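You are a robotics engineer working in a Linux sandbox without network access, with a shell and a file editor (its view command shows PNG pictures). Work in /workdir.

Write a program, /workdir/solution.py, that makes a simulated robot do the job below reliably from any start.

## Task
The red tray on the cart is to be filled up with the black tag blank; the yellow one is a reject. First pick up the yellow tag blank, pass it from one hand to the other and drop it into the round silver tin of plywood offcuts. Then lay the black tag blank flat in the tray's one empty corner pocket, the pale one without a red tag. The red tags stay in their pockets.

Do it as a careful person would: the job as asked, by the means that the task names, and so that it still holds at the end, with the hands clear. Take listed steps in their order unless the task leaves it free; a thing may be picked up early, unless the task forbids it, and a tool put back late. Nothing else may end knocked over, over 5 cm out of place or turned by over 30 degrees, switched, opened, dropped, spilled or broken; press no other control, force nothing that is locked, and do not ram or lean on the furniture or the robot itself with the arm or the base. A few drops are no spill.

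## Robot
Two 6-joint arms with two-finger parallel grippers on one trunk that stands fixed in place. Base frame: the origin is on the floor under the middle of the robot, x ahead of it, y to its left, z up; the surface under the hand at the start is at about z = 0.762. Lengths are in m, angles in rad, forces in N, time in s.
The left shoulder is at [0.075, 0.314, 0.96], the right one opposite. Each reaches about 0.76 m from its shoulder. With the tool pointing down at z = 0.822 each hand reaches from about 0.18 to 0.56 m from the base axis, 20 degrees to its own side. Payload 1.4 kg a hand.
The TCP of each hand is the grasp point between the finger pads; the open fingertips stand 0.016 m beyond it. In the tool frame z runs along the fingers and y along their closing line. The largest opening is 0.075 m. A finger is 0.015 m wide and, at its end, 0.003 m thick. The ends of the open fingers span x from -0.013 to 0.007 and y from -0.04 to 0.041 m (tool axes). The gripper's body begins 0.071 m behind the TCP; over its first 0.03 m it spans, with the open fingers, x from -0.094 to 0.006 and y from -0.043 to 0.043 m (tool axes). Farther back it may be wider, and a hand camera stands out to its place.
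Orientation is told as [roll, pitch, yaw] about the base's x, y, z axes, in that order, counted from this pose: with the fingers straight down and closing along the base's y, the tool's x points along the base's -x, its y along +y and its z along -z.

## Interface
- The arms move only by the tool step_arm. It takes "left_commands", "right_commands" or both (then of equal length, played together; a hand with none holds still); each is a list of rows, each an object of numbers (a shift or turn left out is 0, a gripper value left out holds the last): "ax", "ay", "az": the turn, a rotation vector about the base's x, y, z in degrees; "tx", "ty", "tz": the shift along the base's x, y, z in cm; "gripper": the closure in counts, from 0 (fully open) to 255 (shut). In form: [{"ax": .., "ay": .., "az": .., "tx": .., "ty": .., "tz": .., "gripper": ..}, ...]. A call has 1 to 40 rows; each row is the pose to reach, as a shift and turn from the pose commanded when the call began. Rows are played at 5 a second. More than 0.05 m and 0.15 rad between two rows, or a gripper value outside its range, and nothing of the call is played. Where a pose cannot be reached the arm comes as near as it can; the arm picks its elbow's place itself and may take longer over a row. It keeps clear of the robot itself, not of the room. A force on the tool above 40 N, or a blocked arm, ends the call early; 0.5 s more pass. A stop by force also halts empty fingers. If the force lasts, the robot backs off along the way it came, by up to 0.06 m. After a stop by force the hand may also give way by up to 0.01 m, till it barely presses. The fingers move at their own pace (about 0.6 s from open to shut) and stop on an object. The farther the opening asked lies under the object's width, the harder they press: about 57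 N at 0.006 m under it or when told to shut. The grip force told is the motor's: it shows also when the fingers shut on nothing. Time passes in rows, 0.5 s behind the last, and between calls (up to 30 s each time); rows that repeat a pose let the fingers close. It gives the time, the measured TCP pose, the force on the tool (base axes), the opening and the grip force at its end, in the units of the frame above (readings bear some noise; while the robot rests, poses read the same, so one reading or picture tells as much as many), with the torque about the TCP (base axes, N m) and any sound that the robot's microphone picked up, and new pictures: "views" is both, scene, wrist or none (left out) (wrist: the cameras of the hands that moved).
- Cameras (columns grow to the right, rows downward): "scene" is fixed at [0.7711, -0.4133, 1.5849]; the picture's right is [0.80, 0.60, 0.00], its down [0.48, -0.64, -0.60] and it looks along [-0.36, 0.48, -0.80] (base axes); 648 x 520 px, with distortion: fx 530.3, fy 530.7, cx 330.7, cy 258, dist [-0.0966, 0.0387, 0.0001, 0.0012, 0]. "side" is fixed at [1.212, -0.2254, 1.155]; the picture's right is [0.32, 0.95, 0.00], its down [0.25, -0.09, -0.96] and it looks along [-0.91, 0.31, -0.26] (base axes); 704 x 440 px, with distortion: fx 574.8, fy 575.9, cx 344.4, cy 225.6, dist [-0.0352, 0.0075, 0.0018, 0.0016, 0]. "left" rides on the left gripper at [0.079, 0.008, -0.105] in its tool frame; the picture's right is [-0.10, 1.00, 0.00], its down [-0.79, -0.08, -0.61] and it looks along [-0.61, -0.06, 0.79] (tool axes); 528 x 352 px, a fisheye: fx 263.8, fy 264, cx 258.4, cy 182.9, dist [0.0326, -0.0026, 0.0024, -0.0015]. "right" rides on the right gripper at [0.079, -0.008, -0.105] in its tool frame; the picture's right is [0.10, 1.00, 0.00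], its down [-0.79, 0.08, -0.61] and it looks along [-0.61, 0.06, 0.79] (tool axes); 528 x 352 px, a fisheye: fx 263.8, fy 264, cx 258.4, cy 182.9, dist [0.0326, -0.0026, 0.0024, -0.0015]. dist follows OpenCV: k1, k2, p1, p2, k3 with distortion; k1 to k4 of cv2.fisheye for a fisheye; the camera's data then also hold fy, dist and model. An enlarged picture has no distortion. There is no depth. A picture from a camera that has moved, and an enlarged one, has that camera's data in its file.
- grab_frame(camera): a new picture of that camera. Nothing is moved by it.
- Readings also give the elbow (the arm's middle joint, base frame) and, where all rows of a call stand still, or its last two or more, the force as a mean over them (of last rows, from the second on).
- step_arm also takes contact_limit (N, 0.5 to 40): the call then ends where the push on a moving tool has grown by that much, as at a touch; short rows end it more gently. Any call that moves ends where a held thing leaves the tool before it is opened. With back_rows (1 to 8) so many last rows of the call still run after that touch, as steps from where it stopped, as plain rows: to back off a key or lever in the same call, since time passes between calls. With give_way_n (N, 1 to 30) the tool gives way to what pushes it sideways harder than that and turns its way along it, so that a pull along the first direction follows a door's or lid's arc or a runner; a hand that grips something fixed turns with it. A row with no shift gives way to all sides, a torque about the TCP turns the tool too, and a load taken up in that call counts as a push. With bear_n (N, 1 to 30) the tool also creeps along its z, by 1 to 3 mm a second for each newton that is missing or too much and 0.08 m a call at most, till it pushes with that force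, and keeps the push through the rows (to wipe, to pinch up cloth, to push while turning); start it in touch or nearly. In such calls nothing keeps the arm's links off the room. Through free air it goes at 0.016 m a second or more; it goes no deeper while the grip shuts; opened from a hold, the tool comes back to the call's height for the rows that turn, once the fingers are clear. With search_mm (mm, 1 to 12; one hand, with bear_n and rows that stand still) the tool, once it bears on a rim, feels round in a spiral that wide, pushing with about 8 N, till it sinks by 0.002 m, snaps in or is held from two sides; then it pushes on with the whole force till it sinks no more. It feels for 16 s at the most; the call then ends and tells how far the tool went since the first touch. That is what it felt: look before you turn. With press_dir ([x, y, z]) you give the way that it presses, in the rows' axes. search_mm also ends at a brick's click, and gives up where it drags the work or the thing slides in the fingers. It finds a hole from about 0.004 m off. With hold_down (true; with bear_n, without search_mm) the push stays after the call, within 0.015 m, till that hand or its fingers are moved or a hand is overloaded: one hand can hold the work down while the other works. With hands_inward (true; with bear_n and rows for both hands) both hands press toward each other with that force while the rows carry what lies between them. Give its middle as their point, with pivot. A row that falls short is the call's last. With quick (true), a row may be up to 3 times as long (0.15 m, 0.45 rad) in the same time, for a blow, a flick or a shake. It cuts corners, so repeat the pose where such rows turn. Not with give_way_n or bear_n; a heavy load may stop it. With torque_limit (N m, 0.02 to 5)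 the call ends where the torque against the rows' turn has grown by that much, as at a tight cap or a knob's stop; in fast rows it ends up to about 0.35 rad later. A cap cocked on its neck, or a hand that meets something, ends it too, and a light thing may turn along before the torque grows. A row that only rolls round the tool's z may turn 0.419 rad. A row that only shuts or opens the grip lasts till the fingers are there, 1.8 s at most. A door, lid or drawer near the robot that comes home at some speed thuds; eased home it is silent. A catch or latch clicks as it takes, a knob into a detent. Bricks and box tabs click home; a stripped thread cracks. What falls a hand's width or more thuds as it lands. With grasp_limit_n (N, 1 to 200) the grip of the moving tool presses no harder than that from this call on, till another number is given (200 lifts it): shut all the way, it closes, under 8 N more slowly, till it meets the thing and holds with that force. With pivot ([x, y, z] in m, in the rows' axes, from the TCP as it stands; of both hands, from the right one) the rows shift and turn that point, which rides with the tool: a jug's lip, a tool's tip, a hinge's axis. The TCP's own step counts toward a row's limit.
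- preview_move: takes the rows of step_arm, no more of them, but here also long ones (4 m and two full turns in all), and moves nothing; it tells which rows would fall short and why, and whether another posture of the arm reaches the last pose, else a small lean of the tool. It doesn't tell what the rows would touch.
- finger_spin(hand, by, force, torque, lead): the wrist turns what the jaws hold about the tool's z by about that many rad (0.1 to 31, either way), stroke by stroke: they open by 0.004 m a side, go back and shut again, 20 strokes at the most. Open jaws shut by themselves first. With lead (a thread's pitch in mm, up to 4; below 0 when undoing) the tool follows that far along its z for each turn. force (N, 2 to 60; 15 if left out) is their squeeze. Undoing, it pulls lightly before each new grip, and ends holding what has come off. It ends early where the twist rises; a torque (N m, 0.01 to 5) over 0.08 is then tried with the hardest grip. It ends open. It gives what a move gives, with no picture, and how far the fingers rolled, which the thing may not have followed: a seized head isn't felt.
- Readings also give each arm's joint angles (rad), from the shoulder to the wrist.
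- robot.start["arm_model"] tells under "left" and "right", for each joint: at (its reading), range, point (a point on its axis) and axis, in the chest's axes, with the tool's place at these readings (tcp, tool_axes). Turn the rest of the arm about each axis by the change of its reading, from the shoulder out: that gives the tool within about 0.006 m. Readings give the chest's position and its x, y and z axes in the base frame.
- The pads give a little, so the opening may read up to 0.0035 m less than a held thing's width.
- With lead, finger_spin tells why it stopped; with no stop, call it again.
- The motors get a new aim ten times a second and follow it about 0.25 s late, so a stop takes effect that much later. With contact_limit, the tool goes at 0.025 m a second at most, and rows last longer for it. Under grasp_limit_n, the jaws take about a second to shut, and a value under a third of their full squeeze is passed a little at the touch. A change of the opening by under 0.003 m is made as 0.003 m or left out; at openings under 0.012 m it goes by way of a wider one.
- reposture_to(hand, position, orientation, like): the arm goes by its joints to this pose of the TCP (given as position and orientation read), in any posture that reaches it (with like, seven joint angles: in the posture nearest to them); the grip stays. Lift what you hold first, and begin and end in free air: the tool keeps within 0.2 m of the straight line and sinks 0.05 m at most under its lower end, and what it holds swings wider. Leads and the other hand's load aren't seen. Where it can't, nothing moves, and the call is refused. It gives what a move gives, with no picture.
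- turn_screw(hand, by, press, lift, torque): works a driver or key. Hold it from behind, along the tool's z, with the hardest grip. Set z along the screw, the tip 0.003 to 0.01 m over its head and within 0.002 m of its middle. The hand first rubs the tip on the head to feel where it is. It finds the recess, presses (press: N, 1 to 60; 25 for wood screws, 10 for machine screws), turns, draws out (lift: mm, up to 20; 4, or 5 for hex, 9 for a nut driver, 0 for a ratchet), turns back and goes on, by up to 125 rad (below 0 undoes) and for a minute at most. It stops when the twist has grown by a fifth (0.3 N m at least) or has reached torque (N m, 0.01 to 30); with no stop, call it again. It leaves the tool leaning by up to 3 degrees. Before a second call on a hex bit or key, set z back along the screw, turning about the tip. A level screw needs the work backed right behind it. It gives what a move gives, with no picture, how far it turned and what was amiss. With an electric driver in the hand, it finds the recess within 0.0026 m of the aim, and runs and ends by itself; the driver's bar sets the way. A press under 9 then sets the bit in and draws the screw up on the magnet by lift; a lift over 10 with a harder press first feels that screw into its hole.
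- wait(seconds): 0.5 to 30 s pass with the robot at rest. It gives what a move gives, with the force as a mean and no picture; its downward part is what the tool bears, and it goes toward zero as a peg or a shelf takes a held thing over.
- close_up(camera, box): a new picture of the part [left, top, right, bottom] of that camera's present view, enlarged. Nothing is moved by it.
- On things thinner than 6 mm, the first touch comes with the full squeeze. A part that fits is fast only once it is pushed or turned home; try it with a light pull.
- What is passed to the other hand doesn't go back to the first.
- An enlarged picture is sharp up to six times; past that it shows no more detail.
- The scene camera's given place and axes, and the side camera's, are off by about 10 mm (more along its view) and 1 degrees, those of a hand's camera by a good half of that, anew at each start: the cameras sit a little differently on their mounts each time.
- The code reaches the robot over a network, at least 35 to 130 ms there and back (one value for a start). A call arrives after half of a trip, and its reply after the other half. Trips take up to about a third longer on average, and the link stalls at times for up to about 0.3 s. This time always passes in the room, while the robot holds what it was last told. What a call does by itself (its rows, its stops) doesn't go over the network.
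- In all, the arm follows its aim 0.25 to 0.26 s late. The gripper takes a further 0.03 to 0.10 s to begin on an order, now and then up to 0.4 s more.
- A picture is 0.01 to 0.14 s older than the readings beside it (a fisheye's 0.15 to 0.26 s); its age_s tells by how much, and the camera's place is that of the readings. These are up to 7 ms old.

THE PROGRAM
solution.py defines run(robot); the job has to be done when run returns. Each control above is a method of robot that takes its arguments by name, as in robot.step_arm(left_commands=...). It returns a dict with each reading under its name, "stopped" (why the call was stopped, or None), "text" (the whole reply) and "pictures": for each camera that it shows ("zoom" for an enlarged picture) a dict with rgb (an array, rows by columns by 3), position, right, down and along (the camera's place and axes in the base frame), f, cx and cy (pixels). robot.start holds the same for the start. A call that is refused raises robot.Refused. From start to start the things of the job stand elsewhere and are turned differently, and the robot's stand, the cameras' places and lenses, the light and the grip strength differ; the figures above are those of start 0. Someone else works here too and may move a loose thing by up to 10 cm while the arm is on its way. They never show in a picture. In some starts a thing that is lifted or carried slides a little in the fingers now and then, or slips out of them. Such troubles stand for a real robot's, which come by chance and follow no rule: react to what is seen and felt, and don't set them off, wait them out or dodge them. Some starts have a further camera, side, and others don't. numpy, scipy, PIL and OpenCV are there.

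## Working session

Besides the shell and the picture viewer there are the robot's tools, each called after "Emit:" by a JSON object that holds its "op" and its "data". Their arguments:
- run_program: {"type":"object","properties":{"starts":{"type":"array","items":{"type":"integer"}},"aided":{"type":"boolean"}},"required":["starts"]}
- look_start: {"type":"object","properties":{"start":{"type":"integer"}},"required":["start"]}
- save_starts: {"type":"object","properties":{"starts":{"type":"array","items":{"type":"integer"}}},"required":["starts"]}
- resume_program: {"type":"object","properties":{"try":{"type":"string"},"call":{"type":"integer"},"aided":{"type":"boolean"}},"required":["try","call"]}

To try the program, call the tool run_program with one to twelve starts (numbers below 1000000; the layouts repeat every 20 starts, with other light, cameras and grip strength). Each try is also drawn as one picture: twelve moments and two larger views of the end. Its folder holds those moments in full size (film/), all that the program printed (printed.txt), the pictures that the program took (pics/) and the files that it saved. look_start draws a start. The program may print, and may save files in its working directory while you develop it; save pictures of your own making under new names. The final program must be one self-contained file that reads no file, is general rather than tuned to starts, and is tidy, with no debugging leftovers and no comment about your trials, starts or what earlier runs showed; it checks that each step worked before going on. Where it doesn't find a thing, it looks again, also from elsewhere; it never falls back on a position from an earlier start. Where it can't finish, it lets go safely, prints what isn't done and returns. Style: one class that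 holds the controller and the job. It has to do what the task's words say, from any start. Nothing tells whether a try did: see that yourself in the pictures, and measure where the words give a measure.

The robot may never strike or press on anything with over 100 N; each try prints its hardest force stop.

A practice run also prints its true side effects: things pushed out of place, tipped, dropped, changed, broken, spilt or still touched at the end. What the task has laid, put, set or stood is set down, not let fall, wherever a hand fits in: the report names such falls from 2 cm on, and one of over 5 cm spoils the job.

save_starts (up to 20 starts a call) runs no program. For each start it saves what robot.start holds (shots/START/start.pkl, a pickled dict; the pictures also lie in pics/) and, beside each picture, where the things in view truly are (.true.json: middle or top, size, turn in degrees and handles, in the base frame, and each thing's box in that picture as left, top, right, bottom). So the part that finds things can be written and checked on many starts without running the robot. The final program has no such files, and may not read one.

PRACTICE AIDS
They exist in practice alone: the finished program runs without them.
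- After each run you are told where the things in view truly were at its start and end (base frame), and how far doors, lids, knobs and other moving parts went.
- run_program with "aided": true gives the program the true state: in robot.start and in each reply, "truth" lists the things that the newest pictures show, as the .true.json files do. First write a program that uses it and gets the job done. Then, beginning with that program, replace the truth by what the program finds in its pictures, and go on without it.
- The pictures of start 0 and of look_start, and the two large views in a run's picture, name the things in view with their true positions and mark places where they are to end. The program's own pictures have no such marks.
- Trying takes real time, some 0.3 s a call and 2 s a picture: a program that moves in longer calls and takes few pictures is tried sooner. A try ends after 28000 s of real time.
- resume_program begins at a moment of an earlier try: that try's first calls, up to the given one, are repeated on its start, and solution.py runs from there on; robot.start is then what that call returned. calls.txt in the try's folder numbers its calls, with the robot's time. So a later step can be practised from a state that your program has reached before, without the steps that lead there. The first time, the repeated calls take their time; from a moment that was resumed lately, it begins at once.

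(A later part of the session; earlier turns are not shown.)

View /workdir/dev/tin679.png

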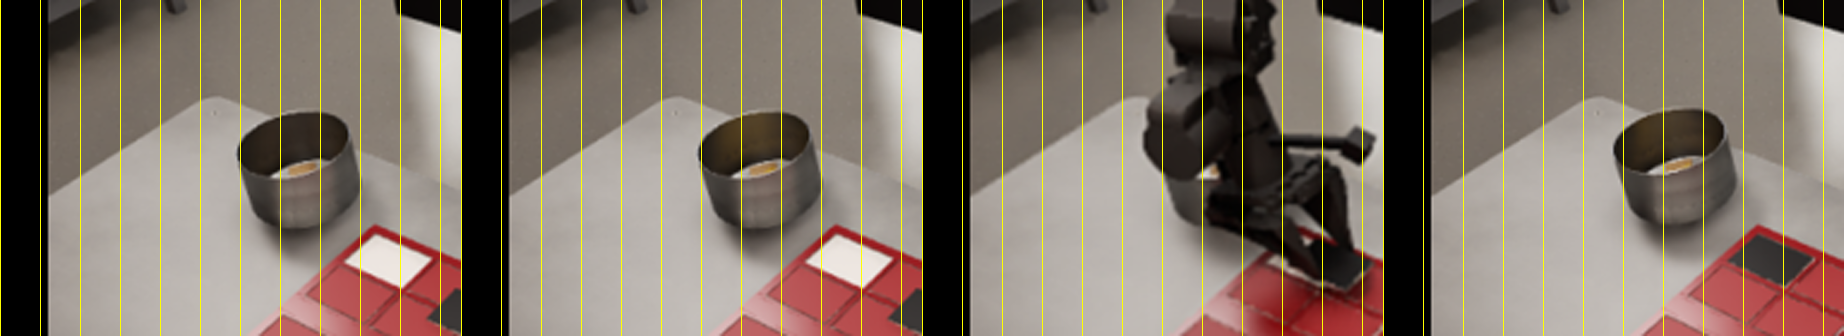

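```bash
cd /workdir && md5sum solution.py runs/031_start640/solution.py runs/033_start759/solution.py; grep -nE 'DBG|open\(|pickle|truth|import os|TODO|traceback' solution.py; grep -nE '^(import|from|class|def run)' solution.py; grep -n '#' solution.py | cut -c1-150; grep -n 'print(' solution.py
```

```text
1eddfed3be7072debf821dfc704bd7d3  solution.py
1eddfed3be7072debf821dfc704bd7d3  runs/031_start640/solution.py
1eddfed3be7072debf821dfc704bd7d3  runs/033_start759/solution.py
7:import contextlib
8:import itertools
10:import cv2
11:import numpy as np
12:from scipy.ndimage import map_coordinates
13:from scipy.spatial.transform import Rotation
500:class TagJob:
1290:def run(robot):
18:JOINTS = [0, 1, 3, 4, 5, 6]             # the entries of a joint reading that move
20:DOWN = np.diag([-1.0, 1.0, -1.0])       # tool axes at zero roll, pitch and yaw
23:# Sizes in metres. The frame of a tag or of the tray lies in its top face, with x towards its front end.
30:BEVEL = 0.0002                          # the bare rim round a tag's coloured face
33:TIP_Z, TIP_FRONT, TIP_BACK = 0.016, 0.006, -0.004    # the flat end of a finger, in the tool frame
34:TIP_PLAY = 0.002                        # a fingertip touches a surface when it looks this high over it
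35:CARRY = 0.013                           # how high a tag is lifted at first, and the black one carried
39:# ---------------------------------------------------------------- geometry
120:# ---------------------------------------------------------------- pictures
121:# A view is a picture's dict with "pose" (camera to base) and "free" (pixels not hidden by the hand).
216:    tint = redness(rgb) / (rgb[..., 0] + 20)        # a red tag keeps some of it even in glare
415:    fits = [fit for fit in fits if fit[0][2, 3] > TOP + TIN_H / 3]      # a lower circle is its foot
513:        self.taken = {}                 # for each hand, the pose in which it last gripped a tag
515:    # ------------------------------------------------------------ readings and kinematics
570:    # ------------------------------------------------------------ motion
666:    # ------------------------------------------------------------ cameras
726:    # ------------------------------------------------------------ finding things
831:    # ------------------------------------------------------------ picking a tag up
841:            for lean in LEANS if len(places) == 1 else LEANS[:-2]:      # steep leans are too coarse to lay a tag
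861:            tin = moved(self.tin, gap(self.pocket(self.tray, tag), pocket)[0])      # as it stands to the pocket
998:                break                   # a stop higher up may be the joints' friction
1004:    # ------------------------------------------------------------ the yellow tag
1167:    # ------------------------------------------------------------ the black tag
1231:            shift += 0.03 * (tag[:3, 2] - tray[:3, 2])      # and downhill
1283:        except Exception as why:        # whatever the cause, the hands let go safely
1282:            print("Done: the yellow tag blank is in the tin, and the black one lies in the tray's corner pocket.")
1284:            print(f"Not done: {' and '.join(undone)} ({why}).")
```

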